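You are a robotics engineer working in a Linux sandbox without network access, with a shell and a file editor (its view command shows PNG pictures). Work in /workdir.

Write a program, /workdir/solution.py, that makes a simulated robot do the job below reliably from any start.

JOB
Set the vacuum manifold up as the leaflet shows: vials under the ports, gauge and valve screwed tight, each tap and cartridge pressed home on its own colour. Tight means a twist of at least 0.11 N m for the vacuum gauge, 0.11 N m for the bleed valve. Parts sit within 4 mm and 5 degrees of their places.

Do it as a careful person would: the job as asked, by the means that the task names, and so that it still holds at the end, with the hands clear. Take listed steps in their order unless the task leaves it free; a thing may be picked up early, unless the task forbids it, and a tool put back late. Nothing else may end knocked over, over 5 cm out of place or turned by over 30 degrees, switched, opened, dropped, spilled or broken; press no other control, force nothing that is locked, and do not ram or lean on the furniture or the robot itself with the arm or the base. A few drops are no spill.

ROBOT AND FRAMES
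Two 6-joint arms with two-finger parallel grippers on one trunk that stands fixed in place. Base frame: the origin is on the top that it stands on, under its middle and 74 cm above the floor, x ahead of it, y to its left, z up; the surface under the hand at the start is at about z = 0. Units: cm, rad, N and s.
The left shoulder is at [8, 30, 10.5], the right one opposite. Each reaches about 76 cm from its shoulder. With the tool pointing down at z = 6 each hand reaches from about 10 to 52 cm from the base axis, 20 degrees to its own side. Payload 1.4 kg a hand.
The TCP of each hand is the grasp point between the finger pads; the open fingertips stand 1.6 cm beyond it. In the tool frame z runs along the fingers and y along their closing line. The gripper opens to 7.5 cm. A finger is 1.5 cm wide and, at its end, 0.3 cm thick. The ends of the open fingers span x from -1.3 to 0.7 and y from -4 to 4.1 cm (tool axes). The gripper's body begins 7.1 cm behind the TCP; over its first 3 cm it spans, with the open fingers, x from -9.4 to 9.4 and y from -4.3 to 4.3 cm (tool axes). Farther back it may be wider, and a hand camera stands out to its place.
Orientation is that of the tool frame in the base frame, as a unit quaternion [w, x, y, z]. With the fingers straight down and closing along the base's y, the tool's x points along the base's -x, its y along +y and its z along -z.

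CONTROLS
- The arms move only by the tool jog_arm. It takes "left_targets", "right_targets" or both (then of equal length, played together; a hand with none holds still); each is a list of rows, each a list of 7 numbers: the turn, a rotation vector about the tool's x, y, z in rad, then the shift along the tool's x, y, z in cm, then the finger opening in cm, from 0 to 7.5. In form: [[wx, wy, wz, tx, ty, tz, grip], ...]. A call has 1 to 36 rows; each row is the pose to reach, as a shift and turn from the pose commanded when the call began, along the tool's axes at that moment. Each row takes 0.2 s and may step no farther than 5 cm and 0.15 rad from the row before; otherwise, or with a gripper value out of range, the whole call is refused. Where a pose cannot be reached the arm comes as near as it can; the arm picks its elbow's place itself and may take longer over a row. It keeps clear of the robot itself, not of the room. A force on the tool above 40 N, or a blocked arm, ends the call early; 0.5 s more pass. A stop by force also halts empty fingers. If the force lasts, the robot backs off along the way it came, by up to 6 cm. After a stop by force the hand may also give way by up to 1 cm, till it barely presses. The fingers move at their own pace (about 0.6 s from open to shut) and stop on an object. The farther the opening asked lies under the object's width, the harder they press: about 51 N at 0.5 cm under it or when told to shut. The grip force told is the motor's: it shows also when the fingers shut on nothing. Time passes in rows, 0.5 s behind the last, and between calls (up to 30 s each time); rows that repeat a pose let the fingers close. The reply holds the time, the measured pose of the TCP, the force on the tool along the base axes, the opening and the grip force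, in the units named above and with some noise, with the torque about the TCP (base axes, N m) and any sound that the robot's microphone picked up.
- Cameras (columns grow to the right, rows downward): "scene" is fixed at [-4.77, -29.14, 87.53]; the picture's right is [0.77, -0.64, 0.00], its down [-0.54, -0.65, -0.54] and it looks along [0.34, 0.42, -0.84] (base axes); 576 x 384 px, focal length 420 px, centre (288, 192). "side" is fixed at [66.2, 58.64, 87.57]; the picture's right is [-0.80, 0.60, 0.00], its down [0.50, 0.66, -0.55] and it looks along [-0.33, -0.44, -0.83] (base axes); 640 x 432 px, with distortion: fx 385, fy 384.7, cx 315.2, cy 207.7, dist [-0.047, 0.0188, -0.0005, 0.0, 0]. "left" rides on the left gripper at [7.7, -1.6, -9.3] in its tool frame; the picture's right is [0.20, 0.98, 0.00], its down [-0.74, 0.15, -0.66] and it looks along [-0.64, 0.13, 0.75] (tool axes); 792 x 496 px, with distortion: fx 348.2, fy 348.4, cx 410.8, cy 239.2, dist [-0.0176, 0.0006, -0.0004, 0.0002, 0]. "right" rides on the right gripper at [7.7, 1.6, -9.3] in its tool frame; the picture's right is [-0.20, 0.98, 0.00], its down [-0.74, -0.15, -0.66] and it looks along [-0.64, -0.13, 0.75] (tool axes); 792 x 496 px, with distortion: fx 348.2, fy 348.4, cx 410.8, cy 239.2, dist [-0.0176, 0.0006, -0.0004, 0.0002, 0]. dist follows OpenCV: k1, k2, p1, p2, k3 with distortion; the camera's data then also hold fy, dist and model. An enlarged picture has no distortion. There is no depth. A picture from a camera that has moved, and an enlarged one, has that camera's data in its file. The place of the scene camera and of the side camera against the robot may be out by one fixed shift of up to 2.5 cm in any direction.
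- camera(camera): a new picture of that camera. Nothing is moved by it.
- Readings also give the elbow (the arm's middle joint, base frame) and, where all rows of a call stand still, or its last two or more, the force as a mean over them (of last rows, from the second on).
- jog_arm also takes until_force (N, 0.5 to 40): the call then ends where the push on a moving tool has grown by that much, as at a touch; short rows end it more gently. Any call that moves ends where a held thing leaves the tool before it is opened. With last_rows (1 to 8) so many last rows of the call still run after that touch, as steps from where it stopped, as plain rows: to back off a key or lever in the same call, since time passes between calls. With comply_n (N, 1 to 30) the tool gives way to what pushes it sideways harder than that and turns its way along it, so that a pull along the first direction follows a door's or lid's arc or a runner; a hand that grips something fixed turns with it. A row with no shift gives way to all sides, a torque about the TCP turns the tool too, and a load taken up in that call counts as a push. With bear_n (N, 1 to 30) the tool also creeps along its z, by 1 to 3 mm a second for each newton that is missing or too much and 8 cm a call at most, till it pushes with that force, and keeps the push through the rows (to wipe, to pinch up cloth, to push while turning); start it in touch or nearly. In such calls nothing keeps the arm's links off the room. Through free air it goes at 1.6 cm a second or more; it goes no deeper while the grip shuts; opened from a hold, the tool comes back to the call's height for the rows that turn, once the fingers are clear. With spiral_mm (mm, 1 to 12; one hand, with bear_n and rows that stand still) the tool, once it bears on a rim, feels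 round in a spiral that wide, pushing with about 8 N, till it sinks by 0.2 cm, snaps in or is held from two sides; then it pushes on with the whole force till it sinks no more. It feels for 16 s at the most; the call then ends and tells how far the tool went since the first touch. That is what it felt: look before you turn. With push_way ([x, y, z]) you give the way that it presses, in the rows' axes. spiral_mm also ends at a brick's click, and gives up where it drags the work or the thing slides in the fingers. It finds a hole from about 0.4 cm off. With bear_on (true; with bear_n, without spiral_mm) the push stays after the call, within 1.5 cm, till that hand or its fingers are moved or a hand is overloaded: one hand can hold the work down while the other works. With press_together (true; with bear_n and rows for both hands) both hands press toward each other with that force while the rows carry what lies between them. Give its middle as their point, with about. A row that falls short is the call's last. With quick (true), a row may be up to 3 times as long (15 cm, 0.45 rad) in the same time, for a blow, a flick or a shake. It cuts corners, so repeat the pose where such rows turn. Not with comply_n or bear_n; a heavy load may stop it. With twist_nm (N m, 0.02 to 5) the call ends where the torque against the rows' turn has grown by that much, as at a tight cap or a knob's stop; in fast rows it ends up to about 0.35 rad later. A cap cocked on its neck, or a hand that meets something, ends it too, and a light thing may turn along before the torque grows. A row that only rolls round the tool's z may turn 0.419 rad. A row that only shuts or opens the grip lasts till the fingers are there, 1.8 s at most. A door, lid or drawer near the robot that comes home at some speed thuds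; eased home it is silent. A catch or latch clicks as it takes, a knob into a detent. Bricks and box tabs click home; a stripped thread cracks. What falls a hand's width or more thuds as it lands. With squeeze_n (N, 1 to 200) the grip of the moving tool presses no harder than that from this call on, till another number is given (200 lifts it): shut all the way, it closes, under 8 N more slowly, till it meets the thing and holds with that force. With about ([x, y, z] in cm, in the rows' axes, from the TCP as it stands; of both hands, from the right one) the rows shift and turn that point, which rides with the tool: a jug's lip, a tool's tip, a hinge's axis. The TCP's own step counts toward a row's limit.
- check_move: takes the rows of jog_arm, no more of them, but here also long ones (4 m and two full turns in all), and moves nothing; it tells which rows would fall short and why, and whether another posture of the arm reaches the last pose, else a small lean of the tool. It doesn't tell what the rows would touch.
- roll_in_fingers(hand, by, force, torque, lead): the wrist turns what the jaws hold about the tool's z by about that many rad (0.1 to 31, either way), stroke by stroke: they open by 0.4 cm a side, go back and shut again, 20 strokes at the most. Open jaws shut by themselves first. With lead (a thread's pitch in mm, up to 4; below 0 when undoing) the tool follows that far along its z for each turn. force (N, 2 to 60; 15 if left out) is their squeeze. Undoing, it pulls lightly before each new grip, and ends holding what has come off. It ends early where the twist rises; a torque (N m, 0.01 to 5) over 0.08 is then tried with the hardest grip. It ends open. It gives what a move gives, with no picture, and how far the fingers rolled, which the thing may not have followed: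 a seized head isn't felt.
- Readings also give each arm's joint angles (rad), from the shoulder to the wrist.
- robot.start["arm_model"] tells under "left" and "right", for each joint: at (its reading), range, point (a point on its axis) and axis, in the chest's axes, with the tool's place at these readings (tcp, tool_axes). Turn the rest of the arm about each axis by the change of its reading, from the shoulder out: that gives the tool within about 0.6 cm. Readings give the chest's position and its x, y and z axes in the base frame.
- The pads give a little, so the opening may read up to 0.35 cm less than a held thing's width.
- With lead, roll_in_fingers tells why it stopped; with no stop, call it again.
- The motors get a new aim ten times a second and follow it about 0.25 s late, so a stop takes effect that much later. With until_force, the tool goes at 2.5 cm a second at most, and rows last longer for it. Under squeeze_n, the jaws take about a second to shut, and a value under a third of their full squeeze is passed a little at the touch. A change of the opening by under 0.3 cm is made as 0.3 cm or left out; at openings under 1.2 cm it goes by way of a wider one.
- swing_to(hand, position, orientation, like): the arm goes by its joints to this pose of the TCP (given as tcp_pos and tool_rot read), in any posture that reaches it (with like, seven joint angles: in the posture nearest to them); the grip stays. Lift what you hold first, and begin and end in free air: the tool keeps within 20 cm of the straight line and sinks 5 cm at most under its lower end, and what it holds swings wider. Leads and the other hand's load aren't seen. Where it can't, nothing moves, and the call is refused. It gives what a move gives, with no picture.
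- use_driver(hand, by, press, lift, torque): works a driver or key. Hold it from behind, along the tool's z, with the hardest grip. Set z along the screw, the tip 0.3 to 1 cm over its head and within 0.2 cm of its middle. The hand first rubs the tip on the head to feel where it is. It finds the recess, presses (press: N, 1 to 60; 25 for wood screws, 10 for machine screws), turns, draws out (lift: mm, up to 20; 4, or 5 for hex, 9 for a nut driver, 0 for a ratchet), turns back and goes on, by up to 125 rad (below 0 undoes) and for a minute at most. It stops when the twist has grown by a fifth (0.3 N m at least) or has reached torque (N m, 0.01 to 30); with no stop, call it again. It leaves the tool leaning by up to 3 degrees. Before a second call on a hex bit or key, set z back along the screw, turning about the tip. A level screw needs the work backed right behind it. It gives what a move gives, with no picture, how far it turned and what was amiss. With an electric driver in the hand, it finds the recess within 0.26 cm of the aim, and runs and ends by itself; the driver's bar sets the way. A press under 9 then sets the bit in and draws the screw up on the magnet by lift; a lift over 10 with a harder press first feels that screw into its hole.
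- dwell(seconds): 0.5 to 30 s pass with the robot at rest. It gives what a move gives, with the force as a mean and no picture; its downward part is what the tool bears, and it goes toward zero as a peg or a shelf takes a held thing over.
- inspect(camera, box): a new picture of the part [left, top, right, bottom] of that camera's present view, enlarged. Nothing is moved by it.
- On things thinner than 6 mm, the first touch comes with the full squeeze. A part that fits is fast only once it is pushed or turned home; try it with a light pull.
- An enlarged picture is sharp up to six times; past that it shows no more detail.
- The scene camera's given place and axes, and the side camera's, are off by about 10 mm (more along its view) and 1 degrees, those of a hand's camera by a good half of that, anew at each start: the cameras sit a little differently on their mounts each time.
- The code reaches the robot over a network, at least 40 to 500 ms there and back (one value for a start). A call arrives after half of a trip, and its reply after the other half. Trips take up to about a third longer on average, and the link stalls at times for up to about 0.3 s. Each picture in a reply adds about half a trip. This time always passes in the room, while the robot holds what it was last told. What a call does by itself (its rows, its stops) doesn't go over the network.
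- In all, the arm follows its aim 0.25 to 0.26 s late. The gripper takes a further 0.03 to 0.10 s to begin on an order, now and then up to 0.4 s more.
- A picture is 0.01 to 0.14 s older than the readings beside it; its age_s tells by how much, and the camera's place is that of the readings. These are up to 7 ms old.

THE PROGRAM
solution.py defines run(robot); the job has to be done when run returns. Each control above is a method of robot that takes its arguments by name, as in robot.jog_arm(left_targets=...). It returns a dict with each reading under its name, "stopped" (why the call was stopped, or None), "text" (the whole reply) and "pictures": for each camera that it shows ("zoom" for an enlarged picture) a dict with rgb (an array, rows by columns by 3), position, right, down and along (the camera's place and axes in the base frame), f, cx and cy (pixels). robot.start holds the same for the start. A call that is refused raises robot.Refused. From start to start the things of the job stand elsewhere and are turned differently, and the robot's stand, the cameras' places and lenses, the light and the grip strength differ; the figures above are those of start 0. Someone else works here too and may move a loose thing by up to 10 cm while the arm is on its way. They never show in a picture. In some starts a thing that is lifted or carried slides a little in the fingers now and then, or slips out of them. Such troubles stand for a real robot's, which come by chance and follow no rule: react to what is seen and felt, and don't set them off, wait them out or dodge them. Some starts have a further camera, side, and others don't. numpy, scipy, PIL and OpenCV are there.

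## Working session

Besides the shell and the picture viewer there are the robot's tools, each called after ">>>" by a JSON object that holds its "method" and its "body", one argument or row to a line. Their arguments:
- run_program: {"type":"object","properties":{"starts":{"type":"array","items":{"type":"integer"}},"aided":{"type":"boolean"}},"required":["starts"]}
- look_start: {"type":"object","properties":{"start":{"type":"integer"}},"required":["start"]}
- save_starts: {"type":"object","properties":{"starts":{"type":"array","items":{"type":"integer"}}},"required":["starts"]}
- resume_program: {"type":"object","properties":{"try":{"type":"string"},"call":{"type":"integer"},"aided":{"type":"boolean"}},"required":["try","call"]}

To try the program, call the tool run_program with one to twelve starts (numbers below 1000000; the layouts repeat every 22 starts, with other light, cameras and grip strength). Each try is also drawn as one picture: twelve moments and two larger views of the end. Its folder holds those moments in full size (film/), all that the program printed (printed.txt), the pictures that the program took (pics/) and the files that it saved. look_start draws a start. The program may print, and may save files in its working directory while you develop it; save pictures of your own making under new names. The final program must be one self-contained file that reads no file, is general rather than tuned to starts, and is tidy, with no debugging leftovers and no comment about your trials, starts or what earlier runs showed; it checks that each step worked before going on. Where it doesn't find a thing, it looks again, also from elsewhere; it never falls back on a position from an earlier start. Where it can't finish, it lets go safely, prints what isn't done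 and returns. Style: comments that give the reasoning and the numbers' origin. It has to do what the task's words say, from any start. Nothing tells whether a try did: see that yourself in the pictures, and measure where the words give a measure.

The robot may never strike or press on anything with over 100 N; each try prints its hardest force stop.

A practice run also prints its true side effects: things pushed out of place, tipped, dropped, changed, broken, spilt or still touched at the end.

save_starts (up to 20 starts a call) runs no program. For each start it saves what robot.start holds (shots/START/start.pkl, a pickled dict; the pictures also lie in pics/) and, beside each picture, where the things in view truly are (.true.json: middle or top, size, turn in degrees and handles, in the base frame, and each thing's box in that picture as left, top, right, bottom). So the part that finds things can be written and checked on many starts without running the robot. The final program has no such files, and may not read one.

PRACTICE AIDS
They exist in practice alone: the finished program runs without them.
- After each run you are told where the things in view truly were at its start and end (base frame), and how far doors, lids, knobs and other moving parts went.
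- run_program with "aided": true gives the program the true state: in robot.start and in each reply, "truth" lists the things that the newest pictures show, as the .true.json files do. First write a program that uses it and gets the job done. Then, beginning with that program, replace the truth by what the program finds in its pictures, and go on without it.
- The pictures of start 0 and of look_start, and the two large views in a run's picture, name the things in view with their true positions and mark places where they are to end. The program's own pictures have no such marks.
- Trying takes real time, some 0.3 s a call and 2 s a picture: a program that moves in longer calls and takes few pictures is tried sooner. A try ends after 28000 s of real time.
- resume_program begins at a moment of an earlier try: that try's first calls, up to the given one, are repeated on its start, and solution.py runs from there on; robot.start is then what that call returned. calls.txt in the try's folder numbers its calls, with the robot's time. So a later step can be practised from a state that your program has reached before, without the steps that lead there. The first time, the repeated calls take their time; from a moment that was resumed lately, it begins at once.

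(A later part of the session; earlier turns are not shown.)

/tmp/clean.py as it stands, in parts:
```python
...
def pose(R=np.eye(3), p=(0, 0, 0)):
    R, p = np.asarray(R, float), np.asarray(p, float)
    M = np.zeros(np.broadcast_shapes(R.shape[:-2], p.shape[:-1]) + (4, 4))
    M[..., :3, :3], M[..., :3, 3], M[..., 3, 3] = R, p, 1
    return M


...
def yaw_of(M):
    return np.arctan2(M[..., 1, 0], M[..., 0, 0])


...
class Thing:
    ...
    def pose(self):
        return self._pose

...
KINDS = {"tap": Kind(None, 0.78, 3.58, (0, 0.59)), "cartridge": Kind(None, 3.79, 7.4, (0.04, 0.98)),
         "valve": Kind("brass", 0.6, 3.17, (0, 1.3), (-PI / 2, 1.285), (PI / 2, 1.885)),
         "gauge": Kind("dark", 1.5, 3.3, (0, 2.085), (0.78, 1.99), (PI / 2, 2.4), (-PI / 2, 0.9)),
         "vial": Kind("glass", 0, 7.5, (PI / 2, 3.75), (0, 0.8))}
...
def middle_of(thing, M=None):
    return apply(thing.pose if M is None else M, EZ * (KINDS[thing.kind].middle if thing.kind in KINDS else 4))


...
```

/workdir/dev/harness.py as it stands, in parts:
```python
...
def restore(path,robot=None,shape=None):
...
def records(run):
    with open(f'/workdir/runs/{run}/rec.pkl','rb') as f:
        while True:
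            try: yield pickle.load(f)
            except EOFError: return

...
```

```bash
cd /workdir/src; cat i_find.py | head -120; cat h_eyes.py; sed -n 20,110p e_world.py
```

```text
from h_eyes import *  #dev


# ======================================================================================
# Finding things in many calibrated pictures at once. What is really at a point in space
# shows there from every side, and what only lies behind it does not.
# ======================================================================================

PAINTS = [*COLOURS, "brass", "dark", "glass"]


@functools.lru_cache(maxsize=48)
def paints(picture):
    """At half size, from 0 to 255: how surely each pixel shows each of the paints (in two sets of four)."""
    image = cv2.resize(picture.image, None, fx=0.5, fy=0.5, interpolation=cv2.INTER_AREA)
    light, green = image[..., 0], image[..., 3]
    grey = np.clip(3 - 10 * norm(image[..., 1:3], axis=2) / (light + 12), 0, 1)
    plain = cv2.erode(grey, np.ones((3, 3), np.uint8)) * (light > 30)
    # A vial is thin: the median round it is the tint of what lies behind.
    glass = (green - cv2.medianBlur(np.clip(green + 40, 0, 255).astype(np.uint8), 31) + 37) / 9 * plain
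    dark = (0.45 - light / np.percentile(light, 70)) / 0.15 * grey
    layers = [colour_share(image, colour) for colour in (*COLOURS.values(), BRASS)] + [dark, glass]
    return [(np.clip(np.stack(layers[k:k + 4], -1), 0, 1) * 255).astype(np.uint8) for k in (0, 4)]


class View:
    """A picture, and how far its camera sees in each direction past the things that are known."""

    def __init__(self, picture, screens):
        self.picture, self.eye = picture, picture.pose[:3, 3]
        u, v = np.meshgrid(*(np.arange(1.5, n, 4) for n in picture.size))
        free = 150 * free_sight(screens, self.eye + 150 * picture.rays(np.stack([u, v], -1)), self.eye)
        self.depth = cv2.erode(free.reshape(u.shape).astype(np.float32), np.ones((3, 3), np.uint8))

    def look(self, P):
        """The pixels of points (rows x columns x 3), and weights: 0 where hidden, less from afar."""
        uv, far = self.picture.project(P), norm(P - self.eye, axis=-1)
        shown = self.picture.inside(uv) & (sample(self.depth, uv / 4 - 0.375) > far - 0.8)
        ahead = (P - self.eye) @ self.picture.pose[:3, 2] > 4
        return uv, (shown * ahead * np.minimum(self.picture.f / 11 / far, 1) ** 2).astype(np.float32)


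def lattice(low, high, step):
    return np.stack(np.meshgrid(*(np.arange(a, b + 1e-6, step) for a, b in zip(low, high)), indexing="ij"), -1)


def fused(views, P, measure):
    """The mean over the views of measure(picture, pixels) at each point. A point that few of them show counts less."""
    total, weights, rows = 0, 0.5, P.reshape(len(P), -1, 3)
    if not views:
        return np.zeros(P.shape[:-1] + (len(PAINTS),))
    for view in views:
        uv, weight = view.look(rows)
        total, weights = total + measure(view.picture, uv) * weight[..., None], weights + weight[..., None]
    return (total / weights).reshape(P.shape[:-1] + (-1,))


def paint_at(picture, uv):
    return np.concatenate([sample(four, uv / 2 - 0.25) for four in paints(picture)], -1) / np.float32(255)


def best_views(views, point, count):
    """Those that show a point best, from sides as different as may be."""
    worth = np.array([view.look(point + lattice([-1, -1, 0], [1, 1, 0], 1)[:, :, 0])[1].mean() for view in views])
    sides, chosen = unit([view.eye - point for view in views]), []
    while len(chosen) < count and worth.max() > 0.03:
        k = worth.argmax()
        chosen.append(views[k])
        worth = worth * np.clip(angle_between(sides, sides[k]) / 0.5, 0.4, 1) * (np.arange(len(views)) != k)
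    return chosen


def peaks(field, least, apart):
    """Indices of a field's local maxima over least, the highest first."""
    found = np.argwhere((field == ndimage.maximum_filter(field, 2 * apart + 1)) & (field > least))
    return found[np.argsort(-field[tuple(found.T)])]


# -------------------------------------------------------------------------- big things

def edge_directions(picture, uv):
    """An edge's direction as a complex number of twice its angle, so that both its signs add up."""
    grey = np.log(picture.at(uv)[..., 0] + 10)
    twice = (cv2.Sobel(grey, -1, 0, 1) + 1j * cv2.Sobel(grey, -1, 1, 0)) ** 2
    return (twice / (np.abs(twice) + 0.1 ** 2))[..., None]


def matches(maps, step, points, weights, count, yaws):
    """Where a pattern of points lies best on one of these maps: the merit, the map's number and the pose on it.
    weights(yaw): those of the points."""
    size = [fft.next_fast_len(n + int(norm(points, axis=1).max() / step)) for n in maps.shape[1:]]
    spectra = fft.fft2(maps.astype(np.complex64), size)
    best, turns = np.zeros((2, *maps.shape), np.float32)
    for yaw in yaws:
        kernel = np.zeros(size, np.complex64)
        np.add.at(kernel, tuple(np.round(points @ rot(yaw * EZ)[:2, :2].T / step).astype(int).T), weights(yaw))
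        merit = fft.ifft2(spectra * fft.fft2(kernel).conj()).real[:, :maps.shape[1], :maps.shape[2]]
        best, turns = np.maximum(best, merit), np.where(merit > best, np.float32(yaw), turns)
    return [(best[n, i, j], n, flat(step * i, step * j, float(turns[n, i, j]))) for n, i, j in peaks(best, 0, 4)[:count]]


def edge_guesses(views, planes, size, edges, step, yaws):
    """The merits and poses at which a thing's edges, which are all at one height, lie best in one of these planes."""
    grid, angles = lattice([0, 0, 0], [*size[:2], 0], step)[:, :, 0], np.arctan2(edges[:, 7], edges[:, 6])
    maps = np.array([ndimage.gaussian_filter(fused(views, apply(M, grid), edge_directions)[..., 0], 0.6) for M in planes])
    return [(merit, planes[n] @ M @ shift(0, 0, -edges[0, 2]))
            for merit, n, M in matches(maps, step, edges[:, :2], lambda yaw: np.exp(2j * (angles + yaw)), 3, yaws)]


def both_ways(guesses):
    return [M @ turn(EZ, yaw) for M in guesses for yaw in (0, PI)]


def top_edges(plate):
    edges = plate.shape.edges
    return edges[edges[:, 2] == (RACK_TOP if plate.kind == "rack" else COVER_TOP)]


def plate_guesses(plate, views, low, high, foot):
    """The rack or the cover, by the edges of its top. foot: the height that it stands at."""
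from g_plan import *  #dev


# ======================================================================================
# Taking pictures
# ======================================================================================

class Eyes:
    def __init__(self, robot, world, survey):
        self.robot, self.world, self.survey = robot, world, survey
        self.lenses = {side: Picture(robot.start["pictures"][side]) for side in SIDES}
        self.balance = {}

    def shown(self, side, cameras, P, opening, solids=()):
        """For each pose of a hand's camera, which of the points it would show past the fingers and the solids."""
        lens, local = self.lenses[side], apply(inv(cameras), P)
        uv = lens.pixels(local)
        seen = (local[..., 2] > 4) & lens.inside(uv, 12)
        cell = (np.where(seen[..., None], uv, 0) / 8).astype(int)
        seen &= ~self.blind(side, round(opening, 1))[cell[..., 1], cell[..., 0]]
        for row, M in zip(seen, cameras if len(solids) else ()):
            row[row] = ~hidden(solids, P[row], M[:3, 3])
        return seen

    @functools.cache
    def blind(self, side, opening):
        """Cells of 8 x 8 px that the hand itself covers in its camera's picture."""
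        lens = self.lenses[side]
        u, v = np.meshgrid(np.arange(4, lens.size[0] + 4, 8), np.arange(4, lens.size[1] + 4, 8))
        rays = np.stack([(u - lens.centre[0]) / lens.f, (v - lens.centre[1]) / lens.f, np.ones(u.shape)], -1)
        mount = self.survey.arms[side].mount
        covered = hidden(hand_solids(opening), apply(mount, 40 * rays.reshape(-1, 3)), mount[:3, 3])
        return cv2.dilate(covered.reshape(u.shape).astype(np.uint8), np.ones((3, 3), np.uint8)) > 0

    def viewpoints(self, arm, targets, distance, elevation=(35, 90), count=150):
        """Postures, clear of everything, in which the hand's camera faces one of the targets."""
        n = 20 * count
        around, up = RANDOM.uniform(-PI, PI, n), np.arcsin(RANDOM.uniform(*np.sin(np.radians(elevation)), n))
        back = np.c_[np.cos(around) * np.cos(up), np.sin(around) * np.cos(up), np.sin(up)]
        eyes = RANDOM.choice(np.reshape(targets, (-1, 3)), n) + back * RANDOM.uniform(*distance, (n, 1))
        # The fingers fill the picture's lower part, so the camera aims a little under the target.
        tools = frame(-back, RANDOM.normal(size=(n, 3)), eyes) @ turn(EX, -0.27) @ inv(arm.model.mount)
        Q, reach = inverse(arm.side, tools)
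        Q = Q[(reach > 0.1) & (np.abs(Q[:, 4]) < 1.2) & (tools[:, 2, 2] < 0.2)][:2 * count]
        gap, low = self.world.room(arm, Q, arm.grip, 3, load=carried(arm))
        return Q[(gap >= 3) & (low > HEADROOM + 1)][:count]

    def lookouts(self, arm, target):
        """Postures in which the hand's camera has the target anywhere in its view, with the camera's poses.
        An arm can face only what lies outward of it, but the camera's view is wide."""
        heading = np.arctan2(target[1] - 30 * SIDES[arm.side], target[0] - 6)
        low, high = [heading - 1.4, -1.1, 0.6, -1.3, -1.25, -1.9], [heading + 1.4, 0.9, 2.7, 1.4, 1.25, 1.9]
        Q = np.clip(RANDOM.uniform(low, high, (12000, 6)), Q_LOW + 0.1, Q_HIGH - 0.1)
        tools = forward(arm.side, Q)
        local = apply(inv(tools @ arm.model.mount), target)
        again, reach = inverse(arm.side, tools)
        Q = Q[(np.abs(local[:, :2]) < [0.85, 0.5] * local[:, 2:]).all(1) & (local[:, 2] > 11) & (tools[:, 2, 3] > HEADROOM + 2)
              & (reach > 0.08) & (np.abs(again - Q).max(1) < 0.01)]
        return Q, arm.model.camera(Q)

    def take(self, arm, centre=None, radius=None):
        """A picture from a hand, enlarged round a ball if one is given."""
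        lens, eye = self.lenses[arm.side], arm.model.camera(arm.q)
        if centre is None:
            picture = Picture(self.robot.camera(camera=arm.side)["pictures"][arm.side])
        else:
            local = apply(inv(eye), centre)
            half = lens.size / 2 * np.clip(radius * lens.f / max(local[2], 1) / (lens.size[1] / 2), 1 / 6, 1)
            middle = np.clip(lens.pixels(local), half, lens.size - half)
            reply = self.robot.inspect(camera=arm.side, box=np.r_[middle - half, middle + half].round().tolist())
            picture = Picture(reply["pictures"]["zoom"], self.balance.get(arm.side))
        self.balance[arm.side] = picture.balance        # an enlarged picture may show too little bench to tell
        picture.side, picture.opening = arm.side, arm.opening
        picture.q = inverse(arm.side, picture.given @ inv(MOUNTS[arm.side]))[0] + arm.q - arm.read
        picture.robot = [s for each in self.world.arms.values() for s in each.solids() if s.gap(eye[:3, 3]) > 0.5]
        return self.survey.update(picture)


# ======================================================================================
# Finding the big things with no first guess: by their pattern of holes or coloured rings
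# ======================================================================================

def round_spots(mask):
    """Middle and longest diameter (px) of each elliptic blob."""
    out = []
    for contour in cv2.findContours(mask.astype(np.uint8), cv2.RETR_LIST, cv2.CHAIN_APPROX_NONE)[0]:
        if 14 < len(contour) < 260:
            (u, v), (a, b), _ = cv2.fitEllipse(contour)
            if a > 0.3 * b and abs(cv2.contourArea(contour) / (PI / 4 * a * b) - 1) < 0.12:
                out.append((u, v, b))
    return out


def dark_spots(picture):
    grey = picture.image[..., 0]
    ground, dark = (cv2.morphologyEx(grey, cv2.MORPH_CLOSE, np.ones((k, k), np.uint8)) for k in (41, 3))
    out = []
    for level in (0.3, 0.45, 0.6):
        out += [(*s, 0) for s in round_spots(dark < level * ground) if all(norm(np.subtract(s, o[:3])[:2]) > 4 for o in out)]
    return np.reshape(out, (-1, 4))


def colour_share(image, colour):
    """From 0 to 1: how surely each pixel is of this colour, by its hue and its saturation."""
    along = image[..., 1] * colour[1] + image[..., 2] * colour[2]
    across = np.abs(image[..., 1] * colour[2] - image[..., 2] * colour[1])
    return np.clip((along - 2 * across) / (image[..., 0] + 12) / 0.3 - 0.5, 0, 1)


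def ring_spots(picture):
    out = []
    for k, colour in enumerate(COLOURS.values()):
        mask = (colour_share(picture.image, colour) > 0.3).astype(np.uint8)
        for contour in cv2.findContours(mask, cv2.RETR_EXTERNAL, cv2.CHAIN_APPROX_NONE)[0]:
            if 20 < len(contour) < 500:
                middle, size, _ = cv2.minAreaRect(contour)
                out.append((*middle, max(size), k))
    return np.reshape(out, (-1, 4))


# For each thing: how its spots are found, their places (x, y, z, label), their diameter, and how many must show.
PATTERNS = {"holders": (dark_spots, np.c_[HOLDER_HOLES[:10, :3], np.zeros(10)], 1.57, 5),
            "cover": (ring_spots, np.array([[*port, COVER_TOP, k] for k, port in enumerate(PORTS)]), 2.7, 3)}


def find_pattern(thing, picture, screens):
    """The best fit of a thing that stands on the bench to one picture, or None."""
    finder, model, diameter, needed = PATTERNS[thing.kind]
    spots = finder(picture)
    if len(spots) < needed:
        return None
    P = picture.on_level(spots[:, :2], model[0, 2])
    size = spots[:, 2] / picture.f * ((P - picture.pose[:3, 3]) @ picture.pose[:3, 2]) / diameter
    spots, P = (v[(size > 0.6) & (size < 1.5)] for v in (spots, P))
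    places, wanted = P[:, 0] + 1j * P[:, 1], model[:, 0] + 1j * model[:, 1]
    guesses = {}
    for i, j in itertools.permutations(range(len(spots)), 2):
        for a in np.flatnonzero((model[:-1, 3] == spots[i, 3]) & (model[1:, 3] == spots[j, 3])):
            scale = (places[j] - places[i]) / (wanted[a + 1] - wanted[a])
            # The holders lie across the bench; a half turn would fit most of their holes too.
            if 0.75 < abs(scale) < 1.3 and (thing.kind != "holders" or abs(np.angle(scale)) < 0.5):
                off = np.abs((places[i] + (wanted - wanted[a]) * scale)[:, None] - places) + 9 * (model[:, 3:] != spots[:, 3])
                match = tuple(np.where(off.min(1) < 1.0, off.argmin(1), -1))
                guesses[match] = shift(P[i]) @ turn(EZ, np.angle(scale)) @ shift(-model[a, :3])
    ranked = sorted(guesses, key=lambda match: match.count(-1))
    best = None
    for match in ranked[:6]:
        used, M = np.array(match) >= 0, guesses[match]
        if used.sum() < needed or match.count(-1) > ranked[0].count(-1) + 1:
            break
        x = least_squares(lambda x: np.r_[(picture.project(apply(M @ from_twist(x), model[used, :3]))
                                           - spots[np.array(match)[used], :2]).ravel(), x / [0.03, 0.03, 0.1, 1, 1, 1]],
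                          np.zeros(6)).x
        result = fit(thing.shape, M @ from_twist(x), [picture], spread(3, 1), narrowing(0.8, 0.1), lambda p: screens)
        if best is None or result.score * result.seen ** 0.3 > best.score * best.seen ** 0.3:
            best = result
    return best if best is not None and best.score > 0.5 and best.seen > 60 else None
        self.failed = []                    # hands and tool poses with which a try went wrong
        self.score = 0.0                    # the share of its edges that showed when it was found

    @property
    def pose(self):
        return self._pose

    @pose.setter
    def pose(self, M):
        self._pose, self.solids = None, []
        if M is not None:
            self._pose = self.last_pose = trued(M)
            self.solids = self.shape.placed(self._pose)

    def balls(self):
        """Balls (x, y, z, radius) that fill its solids, or for a plate line its rim."""
        out = []
        for s in self.shape.solids:
            a, b, h = s.half
            if not s.is_round:
                r = min(h, 0.5)
                P = rectangle(span(max(a - r, 0)), span(max(b - r, 0)), r - h, int(a * 2) + 1, int(b * 2) + 1, corner=-0.2)
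            elif h < 0.6 * a:
                r = max(h, 0.2)
                P = circle(0, 0, 0, max(a - r, 0), 10)
            else:
                r, P = a, line([0, 0, min(a / 2 - h, -0.01)], [0, 0, max(h - a / 2, 0.01)], int(2 * h / a))
            out.append(np.c_[apply(s.M, P[:, :3]), np.full(len(P), r)])
        return np.vstack(out)


# A finger's outline, measured in the hand's own pictures: z, its edge toward -x, and its thickness there.
# The other edge is straight, at x = 0.74, and the pad is flat.
FINGER = np.array([[-6.7, -9.4, 2.4], [-5.5, -9.4, 2.4], [-3.7, -5.0, 1.6], [-1.5, -2.8, 0.7], [0.1, -1.35, 0.42],
                   [1.07, -0.54, 0.27], [TIP, -0.3, 0.25]])
FINGER_BACK = 0.74


def finger_balls():
    """One finger, with its pad in the plane y = 0."""
    out, z = [], TIP - 0.125
    while z > -6:
        edge, thick = (np.interp(z, FINGER[:, 0], FINGER[:, k]) for k in (1, 2))
        r = thick / 2
        count = 2 + int((FINGER_BACK - edge - thick) / max(thick, 0.4))
        out += [(x, r, z, r) for x in np.linspace(edge + r, FINGER_BACK - r, count)]
        if r > 0.25:        # the balls round the edges off: put the edges back
            out += [(edge + 0.1, 0.1, z, 0.1), (FINGER_BACK - 0.1, thick - 0.1, z, 0.1), (FINGER_BACK - 0.1, 0.1, z, 0.1)]
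        z -= 0.3 + 0.3 * thick
    return np.array(out)


FINGER_BALLS = finger_balls()


@functools.lru_cache(maxsize=64)
def hand_balls(side, opening):
    """Fingers, rail, motor and camera. What is far from the fingertips is made fatter, as it errs more."""
    y = -2.0 * SIDES[side]
    rail = [(x, v, -7.9, 1.5) for x in np.linspace(-8.5, -0.3, 6) for v in np.linspace(-3.2, 3.2, 5)]
    motor = [(-4.4, 0, z, 3.6) for z in (-11.5, -14, -16.6)] + [(-8.3, v, -10, 1.8) for v in (-1.5, 1.5)]
    camera = [(x, y + v, z, 1.6) for x, z in ((8.6, -10.5), (9.7, -11.5), (8.6, -12.2)) for v in (-1.1, 1.1)]
    stalk = [(x, y * x / 9, -12, 2.0) for x in (0.5, 3, 5.5)]
    fingers = [(FINGER_BALLS + [0, opening / 2, 0, 0]) * [1, s, 1, 1] for s in (-1, 1)]
    balls = np.vstack([*fingers, rail, motor, camera, stalk])
    balls[:, 3] += 0.03 * np.maximum(-1.5 - balls[:, 2], 0)
    return balls


@functools.lru_cache(maxsize=64)
def hand_solids(opening):
    """What of the hand hides things from a camera."""
    out = [box((-9.6, 0.8), span(4), (-9, -6.7)), cone(-20, -9, 3.2, x=-4.4)]
    for z0, z1 in ((0.5, TIP), (-0.3, 0.5), (-1.5, -0.3), (-2.6, -1.5), (-3.8, -2.6), (-6.7, -3.8)):
        edge, thick = (np.interp(z0, FINGER[:, 0], FINGER[:, k]) for k in (1, 2))
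        out += [box((edge, FINGER_BACK), span(thick / 2, s * (opening + thick) / 2), (z0, z1)) for s in (-1, 1)]
    return out


def room_between(solids, P, radii, cap):
    """The least gap, up to cap, between the solids and each set of balls (P: sets x balls x 3)."""
    least = np.full(P.shape[:2], float(cap)).ravel()
    points, reach = P.reshape(-1, 3), np.tile(radii, len(P))
    low, high = (points - reach[:, None] - cap).T.copy(), (points + reach[:, None] + cap).T.copy()
    first, last = low.min(1, initial=np.inf), high.max(1, initial=-np.inf)
    for s in solids:
        a, b = s.centre - s.extent, s.centre + s.extent
        if (a < last).all() and (b > first).all():
            near = np.flatnonzero((low[2] < b[2]) & (low[1] < b[1]) & (high[1] > a[1]))
            near = near[(low[0, near] < b[0]) & (high[0, near] > a[0]) & (high[2, near] > a[2])]
```

```bash
cd /workdir/dev; for s in 69 77; do ls ../runs/017_start$s | head -3; done; grep -n "STOPPED\|TROUBLE" ../runs/017_start77/log.txt | cut -c1-220; grep -n "STOPPED\|TROUBLE" ../runs/017_start69/log.txt | cut -c1-220
```

```text
log.txt
pics
printed.txt
calls.txt
film
film.png
208:[496 t1158 c433 p122] TROUBLE the jaws have not shut on the valve as they should
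212:[498 t1161 c434 p123] TROUBLE the valve is not where it was seen
399:[843 t1770 c452 p213] STOPPED jog_arm stopped in row 10 (right hand): the force on the tool passed its limit at 40 N (the readings are from after the stop); the commanded pose is now the measured one
400:[843 t1770 c452 p213] TROUBLE the right arm stopped: stopped in row 10 (right hand): the force on the tool passed its limit at 40 N (the readings are from after the stop); the commanded pose is now the measured one
443:[945 t1926 c458 p231] TROUBLE the jaws do not get round the red cartridge
17:[87 t280 c53 p31] TROUBLE the jaws have not shut on the rack as they should
47:[146 t413 c61 p48] TROUBLE the rack does not sit in its place
51:[150 t428 c61 p49] TROUBLE the rack is not where it was seen
71:[186 t498 c68 p61] TROUBLE the rack does not sit in its place
75:[190 t515 c68 p62] TROUBLE the rack is not where it was seen
92:[224 t605 c80 p75] TROUBLE the manifold is not where it was seen
95:[248 t676 c86 p85] TROUBLE the manifold was not found
99:[250 t684 c88 p86] TROUBLE the rack is not where it was seen
```

```bash
cd /workdir/dev; sed -n 1,110p ../runs/017_start69/log.txt | cut -c1-260
```

```text
[49 t137 c4 p20] big leaflet 0.42 302 (array([ 55.27, -23.15]), 7)
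[54 t158 c5 p22] big leaflet 0.39 392 (array([ 55.38, -23.15]), 7)
[54 t158 c7 p22] big tank 0.58 1893 (array([ 21.31, -12.59]), -14)
[55 t166 c10 p22] big tank 0.59 1894 (array([ 21.31, -12.59]), -14)
[55 t166 c11 p22] big rack 0.52 839 (array([50.44, 13.76]), -154)
[60 t184 c13 p24] big rack 0.44 1239 (array([50.39, 13.73]), -154)
[60 t184 c38 p24] parts [('vial 5', 0.49), ('gauge', 0.55), ('green tap', 0.45), ('yellow cartridge', 0.51), ('green cartridge', 0.55), ('purple cartridge', 0.48)] 6
[72 t242 c52 p30] parts [('gauge', 0.53), ('green tap', 0.54), ('yellow cartridge', 0.45)] 3
[72 t242 c52 p30] missing ['unseen']
[72 t242 c53 p30] EFFORT 6.8 []
[72 t242 c53 p30] PLAN rack 7.7
[74 t260 c53 p31] take rack left slant 30 width 1.1 open 2.9 askew 0 score 0.68 164 moved [ 0.   -0.13 -0.05] at [50.39 13.73  4.  ]
[74 t260 c53 p31]    paint None
[79 t268 c53 p31]    close on [0.08 0.12 0.15] [ 0.22 -0.14  0.53] spare 0.9
[84 t275 c53 p31]    close on [-0.15  0.05 -0.37] [0.   0.   0.03] spare 0.9
[85 t277 c53 p31]    opening 0.0 want 1.1
[87 t280 c53 p31] TROUBLE the jaws have not shut on the rack as they should
[97 t309 c59 p35] big rack 0.64 763 (array([55.97, 21.06]), -155)
[97 t309 c59 p35] PLAN rack 7.8
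[99 t322 c59 p36] take rack left slant 30 width 1.1 open 2.9 askew 0 score 0.7 164 moved [-0.13 -0.   -0.02] at [55.98 21.09  3.88]
[99 t322 c59 p36]    paint None
[104 t330 c59 p36]    close on [-0.03  0.03 -0.85] [-0.08  0.02 -0.16] spare 0.9
[105 t332 c59 p36]    opening 1.17 want 1.1
[107 t334 c59 p37]    in hand 0.78 139 [ 0.   -1.2   0.1  -0.22 -0.02 -0.02] opening 1.17
[107 t334 c60 p37] stage rack 20 cost 4.5 [33.39  6.58  4.  ] slope 1.0
[109 t342 c60 p38]    in hand 0.76 137 [ 0.2  -0.1  -0.1   0.08  0.   -0.08] opening 1.17
[112 t348 c60 p38] PLAN rack 3.1
[116 t362 c60 p39] take rack right slant 20 width 1.1 open 2.9 askew 0 score 0.8 166 moved [1.42 0.47 0.02] at [33.39  6.58  4.  ]
[116 t362 c60 p39]    paint None
[123 t373 c60 p39]    close on [ 0.02 -0.05 -0.47] [0.05 0.04 0.13] spare 0.9
[124 t374 c60 p39]    opening 1.17 want 1.1
[126 t376 c60 p40]    in hand 0.69 123 [-0.1  -0.7  -0.1   0.16  0.01 -0.11] opening 1.17
[128 t391 c60 p40]    post left  380 29 worth 0.75 far 38 up 0.47
[129 t391 c60 p41]    in hand 0.72 123 [-0.1  -0.    0.    0.06  0.01 -0.06] opening 1.17
[131 t391 c60 p43]    measure part [0.71 0.33] tank [0.   0.68] grip [-0.1   0.1   0.   -0.02 -0.   -0.  ] base [-0.5  -0.1  -0.3  -0.7  -0.38  0.08] cam [-0.7   0.3   0.1  -0.69 -0.21  0.19] 
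        offset [ 0.82  0.34 10.06] tilt [ 0.3 -0.2] yaw 0.4
[134 t393 c60 p45]    measure part [0.75 0.  ] tank [0.   0.51] grip [ 0.2  -0.   -0.    0.    0.02  0.02] base [-0.2   0.1   0.1  -0.03 -0.08  0.07] cam [-0.2   0.1   0.   -0.03 -0.08  0.19] 
        offset [ 0.15 -0.01 10.17] tilt [ 0.1 -0.3] yaw -0.3
[137 t401 c61 p46]    in hand 0.75 123 [-0.1   0.   -0.1   0.01  0.    0.  ] opening 1.17
[137 t401 c61 p46]    dip [-10.3  -4.8] reach 0.12 corners [-1.32 -1.15 -0.97 -0.8 ] at [0.3  0.06] 0.2 force [-1.  -4.7 -6. ]
[138 t403 c61 p46]    sink 5.74 [-0.06  0.06  5.7 ] force [-1.4  0.8 -0.3]
[139 t405 c61 p46]    sink 3.2 [-0.02  0.12  3.26] force [3.6 3.8 1. ]
[140 t407 c61 p46]    sink 0.76 [0.   0.18 0.69] force [ 0.4 -1.6  1.4]
[141 t408 c61 p46]    sink 0 [0.26 0.37 0.12] force [0.8 1.3 4.3]
[146 t413 c61 p48]    measure part [0.41 0.  ] tank [0.88 0.54] grip [-3.8   2.2   0.6   0.03  0.08 -0.11] base [ 0.1  -0.2  -0.2  -0.07  0.32 -0.17] cam [ 0.2   0.1   0.1  -0.26 -0.47  0.22] 
        offset [ 0.1  -0.24  0.06] tilt [2.4 3.9] yaw 0.8
[146 t413 c61 p48] TROUBLE the rack does not sit in its place
[146 t413 c61 p48] PLAN rack 3.7
[150 t428 c61 p49] take rack right slant 20 width 4.29 open 6.1 askew 0 score 0.31 101 moved [0.05 0.09 0.  ] at [ 21.19 -12.48   4.75]
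[150 t428 c61 p49]    paint None
[150 t428 c61 p49] TROUBLE the rack is not where it was seen
[158 t444 c67 p53] big rack 0.68 678 (array([ 21.33, -12.42]), -14)
[158 t444 c67 p53] PLAN rack 4.5
[160 t456 c68 p54] take rack right slant 10 width 1.1 open 1.9 askew 0 score 0.88 153 moved [-0.09  0.03 -0.02] at [ 21.31 -12.51   4.72]
[160 t456 c68 p54]    paint None
[165 t465 c68 p54]    close on [-0.09 -0.13  0.07] [-0.05 -0.13  0.1 ] spare 0.6
[166 t466 c68 p54]    opening 1.17 want 1.1
[168 t468 c68 p55]    in hand 0.81 106 [ 0.5   0.1  -0.2   0.16 -0.07 -0.06] opening 1.17
[170 t476 c68 p55]    post left  391 39 worth 0.8 far 32 up 0.47
[171 t476 c68 p56]    in hand 0.81 106 [ 0.1  -0.5   0.1   0.02 -0.01 -0.  ] opening 1.17
[174 t478 c68 p58]    measure part [0.79 0.54] tank [0.   0.84] grip [-0.4  -0.    0.1  -0.01 -0.03 -0.03] base [-0.1   0.1   0.4   0.04 -0.18  0.06] cam [-0.5  -0.1   0.1  -0.7  -0.35  0.33] 
        offset [-0.27  0.35  9.99] tilt [ 0.  -0.2] yaw -0.5
[177 t485 c68 p59]    in hand 0.79 106 [ 0.3   0.2   0.1   0.02  0.01 -0.03] opening 1.17
[177 t485 c68 p59]    dip [-10.3  -4.8] reach 0.12 corners [-1.12 -0.96 -0.84 -0.69] at [ 0.17 -0.2 ] -0.3 force [-0.2 -4.  -4. ]
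[178 t487 c68 p59]    sink 5.9 [0.14 0.13 5.86] force [-1.9  0.9  1.2]
[179 t489 c68 p59]    sink 3.36 [0.06 0.14 3.37] force [0.6 0.1 1. ]
[180 t491 c68 p59]    sink 0.87 [0.01 0.17 0.92] force [ 0.4 -0.2  0. ]
[181 t493 c68 p59]    sink 0 [0.18 0.42 0.21] force [-0.6 -0.8  2.5]
[186 t498 c68 p61]    measure part [0.65 0.  ] tank [0.99 0.63] grip [-4.2  -0.1   0.4   0.03  0.06 -0.36] base [-0.1   0.    0.1  -0.16  0.27 -0.01] cam [ 0.2   0.1   0.1  -0.16 -0.47  0.2 ] 
        offset [ 0.2  -0.21 -0.35] tilt [-0.2  4.2] yaw 0.3
[186 t498 c68 p61] TROUBLE the rack does not sit in its place
[186 t498 c68 p61] PLAN rack 5.4
[190 t515 c68 p62] take rack left slant 30 width 1.1 open 2.3 askew 0 score 0.34 141 moved [-1.26 -0.52 -0.09] at [ 21.27 -12.45   4.39]
[190 t515 c68 p62]    paint None
[190 t515 c68 p62] TROUBLE the rack is not where it was seen
[201 t557 c75 p66] big rack 0.63 616 (array([ 21.37, -12.52]), -13)
[201 t557 c75 p66] PLAN rack 5.6
[205 t581 c75 p67] take rack left slant 20 width 4.29 open 6.1 askew 0 score 0.76 196 moved [-1.22 -0.31 -0.02] at [ 21.35 -12.49   4.71]
[205 t581 c75 p67]    paint None
[210 t589 c75 p67]    close on [-0.21 -0.   -0.4 ] [-0.05  0.06 -0.11] spare 0.9
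[211 t590 c75 p67]    opening 4.38 want 4.29
[213 t592 c75 p68]    in hand 0.7 165 [ 0.5  -0.9   0.4  -0.02  0.01  0.03] opening 4.38
[214 t595 c76 p68]    post right stays 108 1 worth 0.0 far 37 up 0.68
[215 t595 c77 p69]    in hand 0.73 171 [-0.5   3.5  -0.4   0.24  0.02  0.58] opening 4.38
[218 t598 c78 p71]    measure part [0.72 0.  ] tank [0 0] grip [-0.4  -0.1  -0.    0.02 -0.08 -0.02] base [0. 0. 0. 0. 0. 0.] cam [0. 0. 0. 0. 0. 0.] 
        offset [ 0.11 -0.26  9.2 ] tilt [ 0.9 -0.7] yaw 0.1
[218 t598 c79 p71]    post right stays 150 1 worth 0.0 far 37 up 0.68
[221 t602 c79 p73]    measure part [0.69 0.  ] tank [0.63 0.  ] grip [-0.1  -0.    0.   -0.01 -0.03 -0.02] base [ 0.1  -0.1  -0.2  -1.07 -1.56  0.42] cam [0. 0. 0. 0. 0. 0.] 
        offset [0.88 1.49 9.86] tilt [ 0.8 -0. ] yaw 0.1
[224 t605 c80 p75]    measure part [0.72 0.  ] tank [0 0] grip [ 1.8   0.1  -0.1  -0.    0.3  -0.35] base [0. 0. 0. 0. 0. 0.] cam [0. 0. 0. 0. 0. 0.] 
        offset [-0.25  0.15 10.66] tilt [ 0.  -1.3] yaw 0.0
[224 t605 c80 p75] TROUBLE the manifold is not where it was seen
[232 t635 c82 p77] big tank -1.0 0 (array([22.65, -9.8 ]), 165)
[240 t657 c85 p81] big tank 0.26 626 (array([ 42.31, -15.51]), 2)
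[248 t676 c86 p85] TROUBLE the manifold was not found
[248 t676 c86 p85] PLAN rack 6.9
[250 t684 c88 p86] take rack right slant 30 width 4.29 open 6.1 askew 0 score 0.2 191 moved [-1.14  2.23  0.13] at [ 20.13 -12.8    4.69]
[250 t684 c88 p86]    paint None
[250 t684 c88 p86] TROUBLE the rack is not where it was seen
[257 t709 c99 p89] big rack 0.27 563 (array([ 21.63, -11.62]), -14)
[265 t736 c111 p93] big rack 0.27 508 (array([21.16, 11.31]), -110)
[295 t830 c221 p107] big rack 0.18 457 (array([ 46.21, -45.48]), 90)
[304 t902 c601 p111] big rack 0.18 457 (array([ 46.21, -45.48]), 90)
```

```bash
cd /workdir/dev; sed -n 385,412p ../runs/017_start77/log.txt | cut -c1-260
```

```text
[821 t1738 c451 p208]    peck 1 start [ 0.02 -0.07  0.07] left [-0.05  0.08  0.07] force [ 1.5 -1.3  6.2]
[823 t1738 c452 p210]    measure part [0.68 0.52] cover [0.83 0.54] grip [-0.3   6.5  -0.1  -0.14  0.    0.11] base [-0.1  -0.1   0.2  -0.02  0.07 -0.02] cam [-0.   -0.1   0.1  -0.12 -0.05 -0.08] 
        offset [-0.06  0.17  0.2 ] tilt [ 3.2 -4.6] yaw -56.2
[824 t1740 c452 p210]    press 8 of 33 [0.01 0.24 0.09] [ 5.1 -3.2  9. ] lean [ 1.4  0.5 -0.3] open 1.08 snaps 0
[825 t1743 c452 p210] SAID heard: snap
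[825 t1743 c452 p210]    press 18 of 34 [ 0.05  0.24 -0.05] [ 3.7 -2.2  8.8] lean [-0.2 -0.1 -0.1] open 1.08 snaps 1
[826 t1744 c452 p210]    eased [-0.1   0.02  0.09] [-0.8  1.3  3. ]
[830 t1748 c452 p212]    measure part [0.78 0.62] cover [0.8  0.61] grip [-0.2  -0.2  -0.7  -0.07 -0.02  0.  ] base [-0.2  -0.1   0.2  -0.07  0.04 -0.04] cam [-0.1  -0.1   0.   -0.09 -0.03 -0.1 ] 
        offset [0.02 0.   0.04] tilt [0.2 0.1] yaw -57.2
[830 t1748 c452 p212] SET purple tap
[830 t1748 c452 p212] PLAN red tap 11.2
[832 t1756 c452 p213] take red tap right slant 90 width 1.12 open 1.6 askew 0 score 0.99 80 moved [-0.09 -0.04  0.02] at [ 42.76 -12.99   0.66]
[832 t1756 c452 p213]    paint 0.67
[842 t1768 c452 p213]    close on [-0.82 -0.31  2.86] [-0.82 -0.31  2.86] spare 0.9
[843 t1770 c452 p213] STOPPED jog_arm stopped in row 10 (right hand): the force on the tool passed its limit at 40 N (the readings are from after the stop); the commanded pose is now the measured one
[843 t1770 c452 p213] TROUBLE the right arm stopped: stopped in row 10 (right hand): the force on the tool passed its limit at 40 N (the readings are from after the stop); the commanded pose is now the measured one
[851 t1786 c453 p213] PLAN red tap 13.6
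[853 t1790 c453 p214] take red tap right slant 90 width 1.12 open 2.9 askew 0 score 0.99 81 moved [ 0.09 -0.02  0.02] at [ 42.68 -13.03   0.68]
[853 t1790 c453 p214]    paint 0.67
[862 t1801 c453 p214]    close on [0.03 0.05 0.12] [0.04 0.06 0.1 ] spare 0.25
[863 t1803 c453 p214]    opening 1.08 want 1.12
[865 t1804 c453 p215]    in hand 0.98 41 [ 0.1  -0.5   0.4   0.05  0.    0.06] opening 1.08
[865 t1804 c454 p215] stage red tap 9 cost 5.5 [ 53.06 -27.43   0.59] slope 0.0
[867 t1810 c454 p216]    in hand 0.89 36 [-0.    0.    0.   -0.02  0.    0.03] opening 1.08
[870 t1816 c454 p216] PLAN red tap 4.3
[873 t1822 c454 p217] take red tap right slant 48 width 1.12 open 2.9 askew 0 score 0.95 83 moved [ 0.29 -0.08  0.08] at [ 53.06 -27.43   0.59]
[873 t1822 c454 p217]    paint 0.67
[876 t1826 c454 p217]    close on [0.06 0.16 0.13] [ 0.06 -0.08  0.07] spare 0.9
```

```bash
cd /workdir/dev; cat > t8.py <<'E'
from harness import *
from m_job import *
for c,n,k,o,tag,aims in records('017_start77'):
    if 830<=c<=862 and n!='inspect':
        print(c,n,{a:(len(b) if isinstance(b,list) else b) for a,b in k.items()},np.array(o.get('right_tcp_pos')),np.array(o.get('right_wrist_force')),np.array(o.get('right_joint angles')),o.get('right_opening'))
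S=restore('../runs/017_start77/s830.pkl')
for t in S.world.things.values():
    if t.pose is not None: print(t.name,middle_of(t) if t.kind in KINDS else t.pose[:3,3],round(np.degrees(yaw_of(t.pose))),end='; ')
E
python t8.py; cat pv.py; ls ../runs/017_start77/film; grep -n "" ../runs/017_start77/calls.txt | sed -n '828,846p' | cut -c1-100
```

```text
831 jog_arm {'right_targets': 32} [ 42.79 -13.76  10.71] [-10.3  -3.1  -2.7] [0.34 0.69 0.   0.96 1.49 1.55 0.63] 1.61
833 jog_arm {'right_targets': 7} [ 42.29 -13.77   4.5 ] [ 6.2  1.7 11.7] [0.35 0.68 0.   1.24 1.25 1.55 0.65] 2.9
834 jog_arm {'right_targets': 2} [ 42.23 -13.74   4.51] [ 1.3 -0.5 11.1] [0.35 0.66 0.   1.26 1.23 1.54 0.64] 2.93
835 swing_to {'hand': 'right', 'position': 3, 'like': 7, 'orientation': 4} [ 42.16 -13.69   4.6 ] [9.2 2.8 7. ] [0.35 0.66 0.   1.26 1.23 1.55 0.64] 2.9
836 jog_arm {'right_targets': 2} [ 42.23 -13.78   4.51] [-8.  -3.2  7.7] [0.34 0.66 0.   1.26 1.22 1.54 0.64] 2.9
837 swing_to {'hand': 'right', 'position': 3, 'like': 7, 'orientation': 4} [ 42.18 -13.76   4.59] [8.3 2.8 7.1] [0.35 0.66 0.   1.26 1.23 1.55 0.64] 2.9
838 jog_arm {'right_targets': 2} [ 42.22 -13.73   4.51] [ 4.4  0.  11.6] [0.35 0.66 0.   1.26 1.22 1.55 0.64] 2.9
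839 swing_to {'hand': 'right', 'position': 3, 'like': 7, 'orientation': 4} [ 42.14 -13.7    4.55] [2.6 0.6 6.7] [0.35 0.66 0.   1.26 1.22 1.55 0.64] 2.9
840 jog_arm {'right_targets': 2} [ 42.23 -13.76   4.45] [-6.8 -2.6 10.5] [0.35 0.66 0.   1.26 1.22 1.55 0.64] 2.9
841 swing_to {'hand': 'right', 'position': 3, 'like': 7, 'orientation': 4} [ 42.16 -13.72   4.55] [2.1 0.8 8. ] [0.35 0.66 0.   1.26 1.23 1.55 0.64] 2.9
842 jog_arm {'right_targets': 7} [ 42.17 -13.65   4.37] [ 4.4  0.6 21.4] [0.35 0.65 0.   1.28 1.2  1.55 0.65] 2.9
843 jog_arm {'right_targets': 10} [ 41.65 -13.81   4.66] [-0.4 -0.1  1.2] [0.35 0.68 0.   1.23 1.28 1.56 0.66] 2.9
844 swing_to {'hand': 'left', 'position': 3, 'like': 7, 'orientation': 4} [ 41.64 -13.82   4.67] [ 0.3 -1.1  0.8] [0.35 0.68 0.   1.23 1.28 1.56 0.66] 2.9
845 jog_arm {'left_targets': 2} [ 41.64 -13.82   4.67] [-0.2  0.5  0.3] [0.35 0.68 0.   1.23 1.28 1.56 0.66] 2.9
846 swing_to {'hand': 'left', 'position': 3, 'like': 7, 'orientation': 4} [ 41.64 -13.82   4.67] [1.1 0.4 0.8] [0.35 0.68 0.   1.23 1.28 1.56 0.66] 2.9
847 swing_to {'hand': 'right', 'position': 3, 'like': 7, 'orientation': 4} [ 41.6  -13.81   4.61] [ 3.4 -0.5  5.5] [0.35 0.68 0.   1.23 1.28 1.56 0.66] 2.9
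848 jog_arm {'right_targets': 2} [ 41.6  -13.8    4.61] [3.1 1.2 6.3] [0.35 0.68 0.   1.23 1.28 1.56 0.66] 2.9
849 swing_to {'hand': 'right', 'position': 3, 'like': 7, 'orientation': 4} [ 41.6  -13.8    4.61] [3.8 0.2 6.9] [0.35 0.68 0.   1.23 1.28 1.56 0.66] 2.9
850 jog_arm {'left_targets': 26} [ 41.6 -13.8   4.6] [2.6 0.7 5.8] [0.35 0.68 0.   1.23 1.28 1.56 0.66] 2.9
851 jog_arm {'right_targets': 18} [ 31.17 -30.27  35.33] [0.9 2.7 5.4] [-0.   -0.43  0.    1.43  1.2   1.58  0.  ] 2.9
852 jog_arm {'right_targets': 16} [ 42.54 -13.2   10.4 ] [-10.8  -5.1  -3.9] [0.35 0.69 0.   0.98 1.48 1.54 0.65] 2.9
854 jog_arm {'right_targets': 8} [ 42.93 -12.88   3.27] [-1.  -1.6  2. ] [0.49 0.7  0.   1.23 1.22 1.88 0.76] 1.61
855 jog_arm {'right_targets': 2} [ 42.48 -13.06   3.13] [-2.9 -4.3  0.3] [0.49 0.71 0.   1.23 1.24 1.88 0.77] 1.61
856 jog_arm {'right_targets': 2} [ 42.85 -12.85   3.16] [4.8 1.6 0.4] [0.49 0.71 0.   1.23 1.22 1.88 0.76] 1.61
857 jog_arm {'right_targets': 2} [ 42.52 -12.97   3.23] [ 4.6  1.9 -1.5] [0.49 0.71 0.   1.23 1.23 1.88 0.76] 1.61
858 jog_arm {'right_targets': 2} [ 42.88 -12.84   3.19] [ 8.3  4.  -0.6] [0.49 0.71 0.   1.23 1.22 1.88 0.75] 1.61
859 jog_arm {'right_targets': 4} [ 42.81 -12.79   1.89] [1.1 0.7 4.1] [0.49 0.71 0.   1.28 1.16 1.88 0.76] 1.61
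860 jog_arm {'right_targets': 2} [ 42.81 -12.78   1.9 ] [4.8 1.5 4.4] [0.49 0.71 0.   1.28 1.16 1.88 0.76] 1.61
861 jog_arm {'right_targets': 2} [ 42.82 -12.85   1.9 ] [0.  0.5 2.8] [0.49 0.71 0.   1.28 1.16 1.88 0.76] 1.61
862 jog_arm {'right_targets': 2} [ 42.82 -12.85   1.9 ] [0.8 0.5 3. ] [0.49 0.71 0.   1.28 1.16 1.88 0.76] 1.61
holders [38.65 -6.26  0.  ] 1; leaflet [55.81 15.66  0.01] 4; rack [22.9  21.89  0.32] 93; cover [22.84 21.77  7.85] 93; walls [38.65 -6.26  0.  ] 1; tank [22.91 21.9  -0.37] 93; vial 1 [25.68 14.37  4.48] 73; vial 2 [25.6  18.22  4.64] -101; vial 3 [25.3  21.98  4.65] -180; vial 4 [25.06 25.62  4.61] 91; vial 5 [24.86 29.42  4.76] -90; gauge [20.07 14.36 13.86] -8; valve [19.23 28.74 13.43] -10; red tap [ 42.76 -12.99   0.66] -105; yellow tap [25.46 18.09 13.43] -173; green tap [25.24 21.88 13.46] 178; blue tap [25.02 25.67 13.48] -66; purple tap [24.79 29.47 13.5 ] -54; red cartridge [40.54 20.49  0.95] -14; yellow cartridge [ 24.36 -12.38   0.9 ] -123; green cartridge [35.03 14.39  0.9 ] 177; blue cartridge [ 41.1 -22.7   0.9] 137; purple cartridge [ 53.85 -13.18   0.9 ] 165; # pv.py RUN:call[:side] ... : sheet of a run's pictures (scene/side from film if call is 'fK')
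import sys,glob,cv2,numpy as np,os
ims=[]; cols=int(os.environ.get('COLS',2)); W=int(os.environ.get('W',600))
for a in sys.argv[1:]:
    run,c=a.split(':')[:2]; run=run if '_' in run else sorted(glob.glob(f'/workdir/runs/*_start{run}'))[-1].split('/')[-1]
    f=sorted(glob.glob(f'/workdir/runs/{run}/film/{int(c[1:]):02d}_*.png') if c[0]=='f' else glob.glob(f'/workdir/runs/{run}/pics/{int(c):03d}_*.png'))
    if not f: print('none',a); continue
    im=cv2.imread(f[0]); im=cv2.resize(im,(W,W*5//8),interpolation=cv2.INTER_AREA); cv2.putText(im,run[4:]+' '+os.path.basename(f[0]),(4,16),0,.5,(0,255,255),1,cv2.LINE_AA); ims.append(im)
while len(ims)%cols: ims.append(np.zeros_like(ims[0]))
os.system('rm -f /workdir/v/a.png'); cv2.imwrite('/workdir/v/a.png',np.vstack([np.hstack(ims[i:i+cols]) for i in range(0,len(ims),cols)]))
00_0s.png
01_65s.png
02_110s.png
03_215s.png
04_337s.png
05_527s.png
06_727s.png
07_1085s.png
08_1341s.png
09_1653s.png
10_1938s.png
11_2326s.png
828:828 1747.8 s jog_arm
829:829 1747.9 s inspect
830:830 1748.1 s inspect
831:831 1755.7 s jog_arm
832:832 1755.8 s inspect
833:833 1758.0 s jog_arm
834:834 1759.1 s jog_arm
835:835 1759.9 s swing_to
836:836 1761.0 s jog_arm
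837:837 1761.8 s swing_to
838:838 1762.9 s jog_arm
839:839 1763.7 s swing_to
840:840 1764.8 s jog_arm
841:841 1765.6 s swing_to
842:842 1767.7 s jog_arm
843:843 1770.2 s jog_arm
844:844 1771.1 s swing_to
845:845 1772.2 s jog_arm
846:846 1773.0 s swing_to
```

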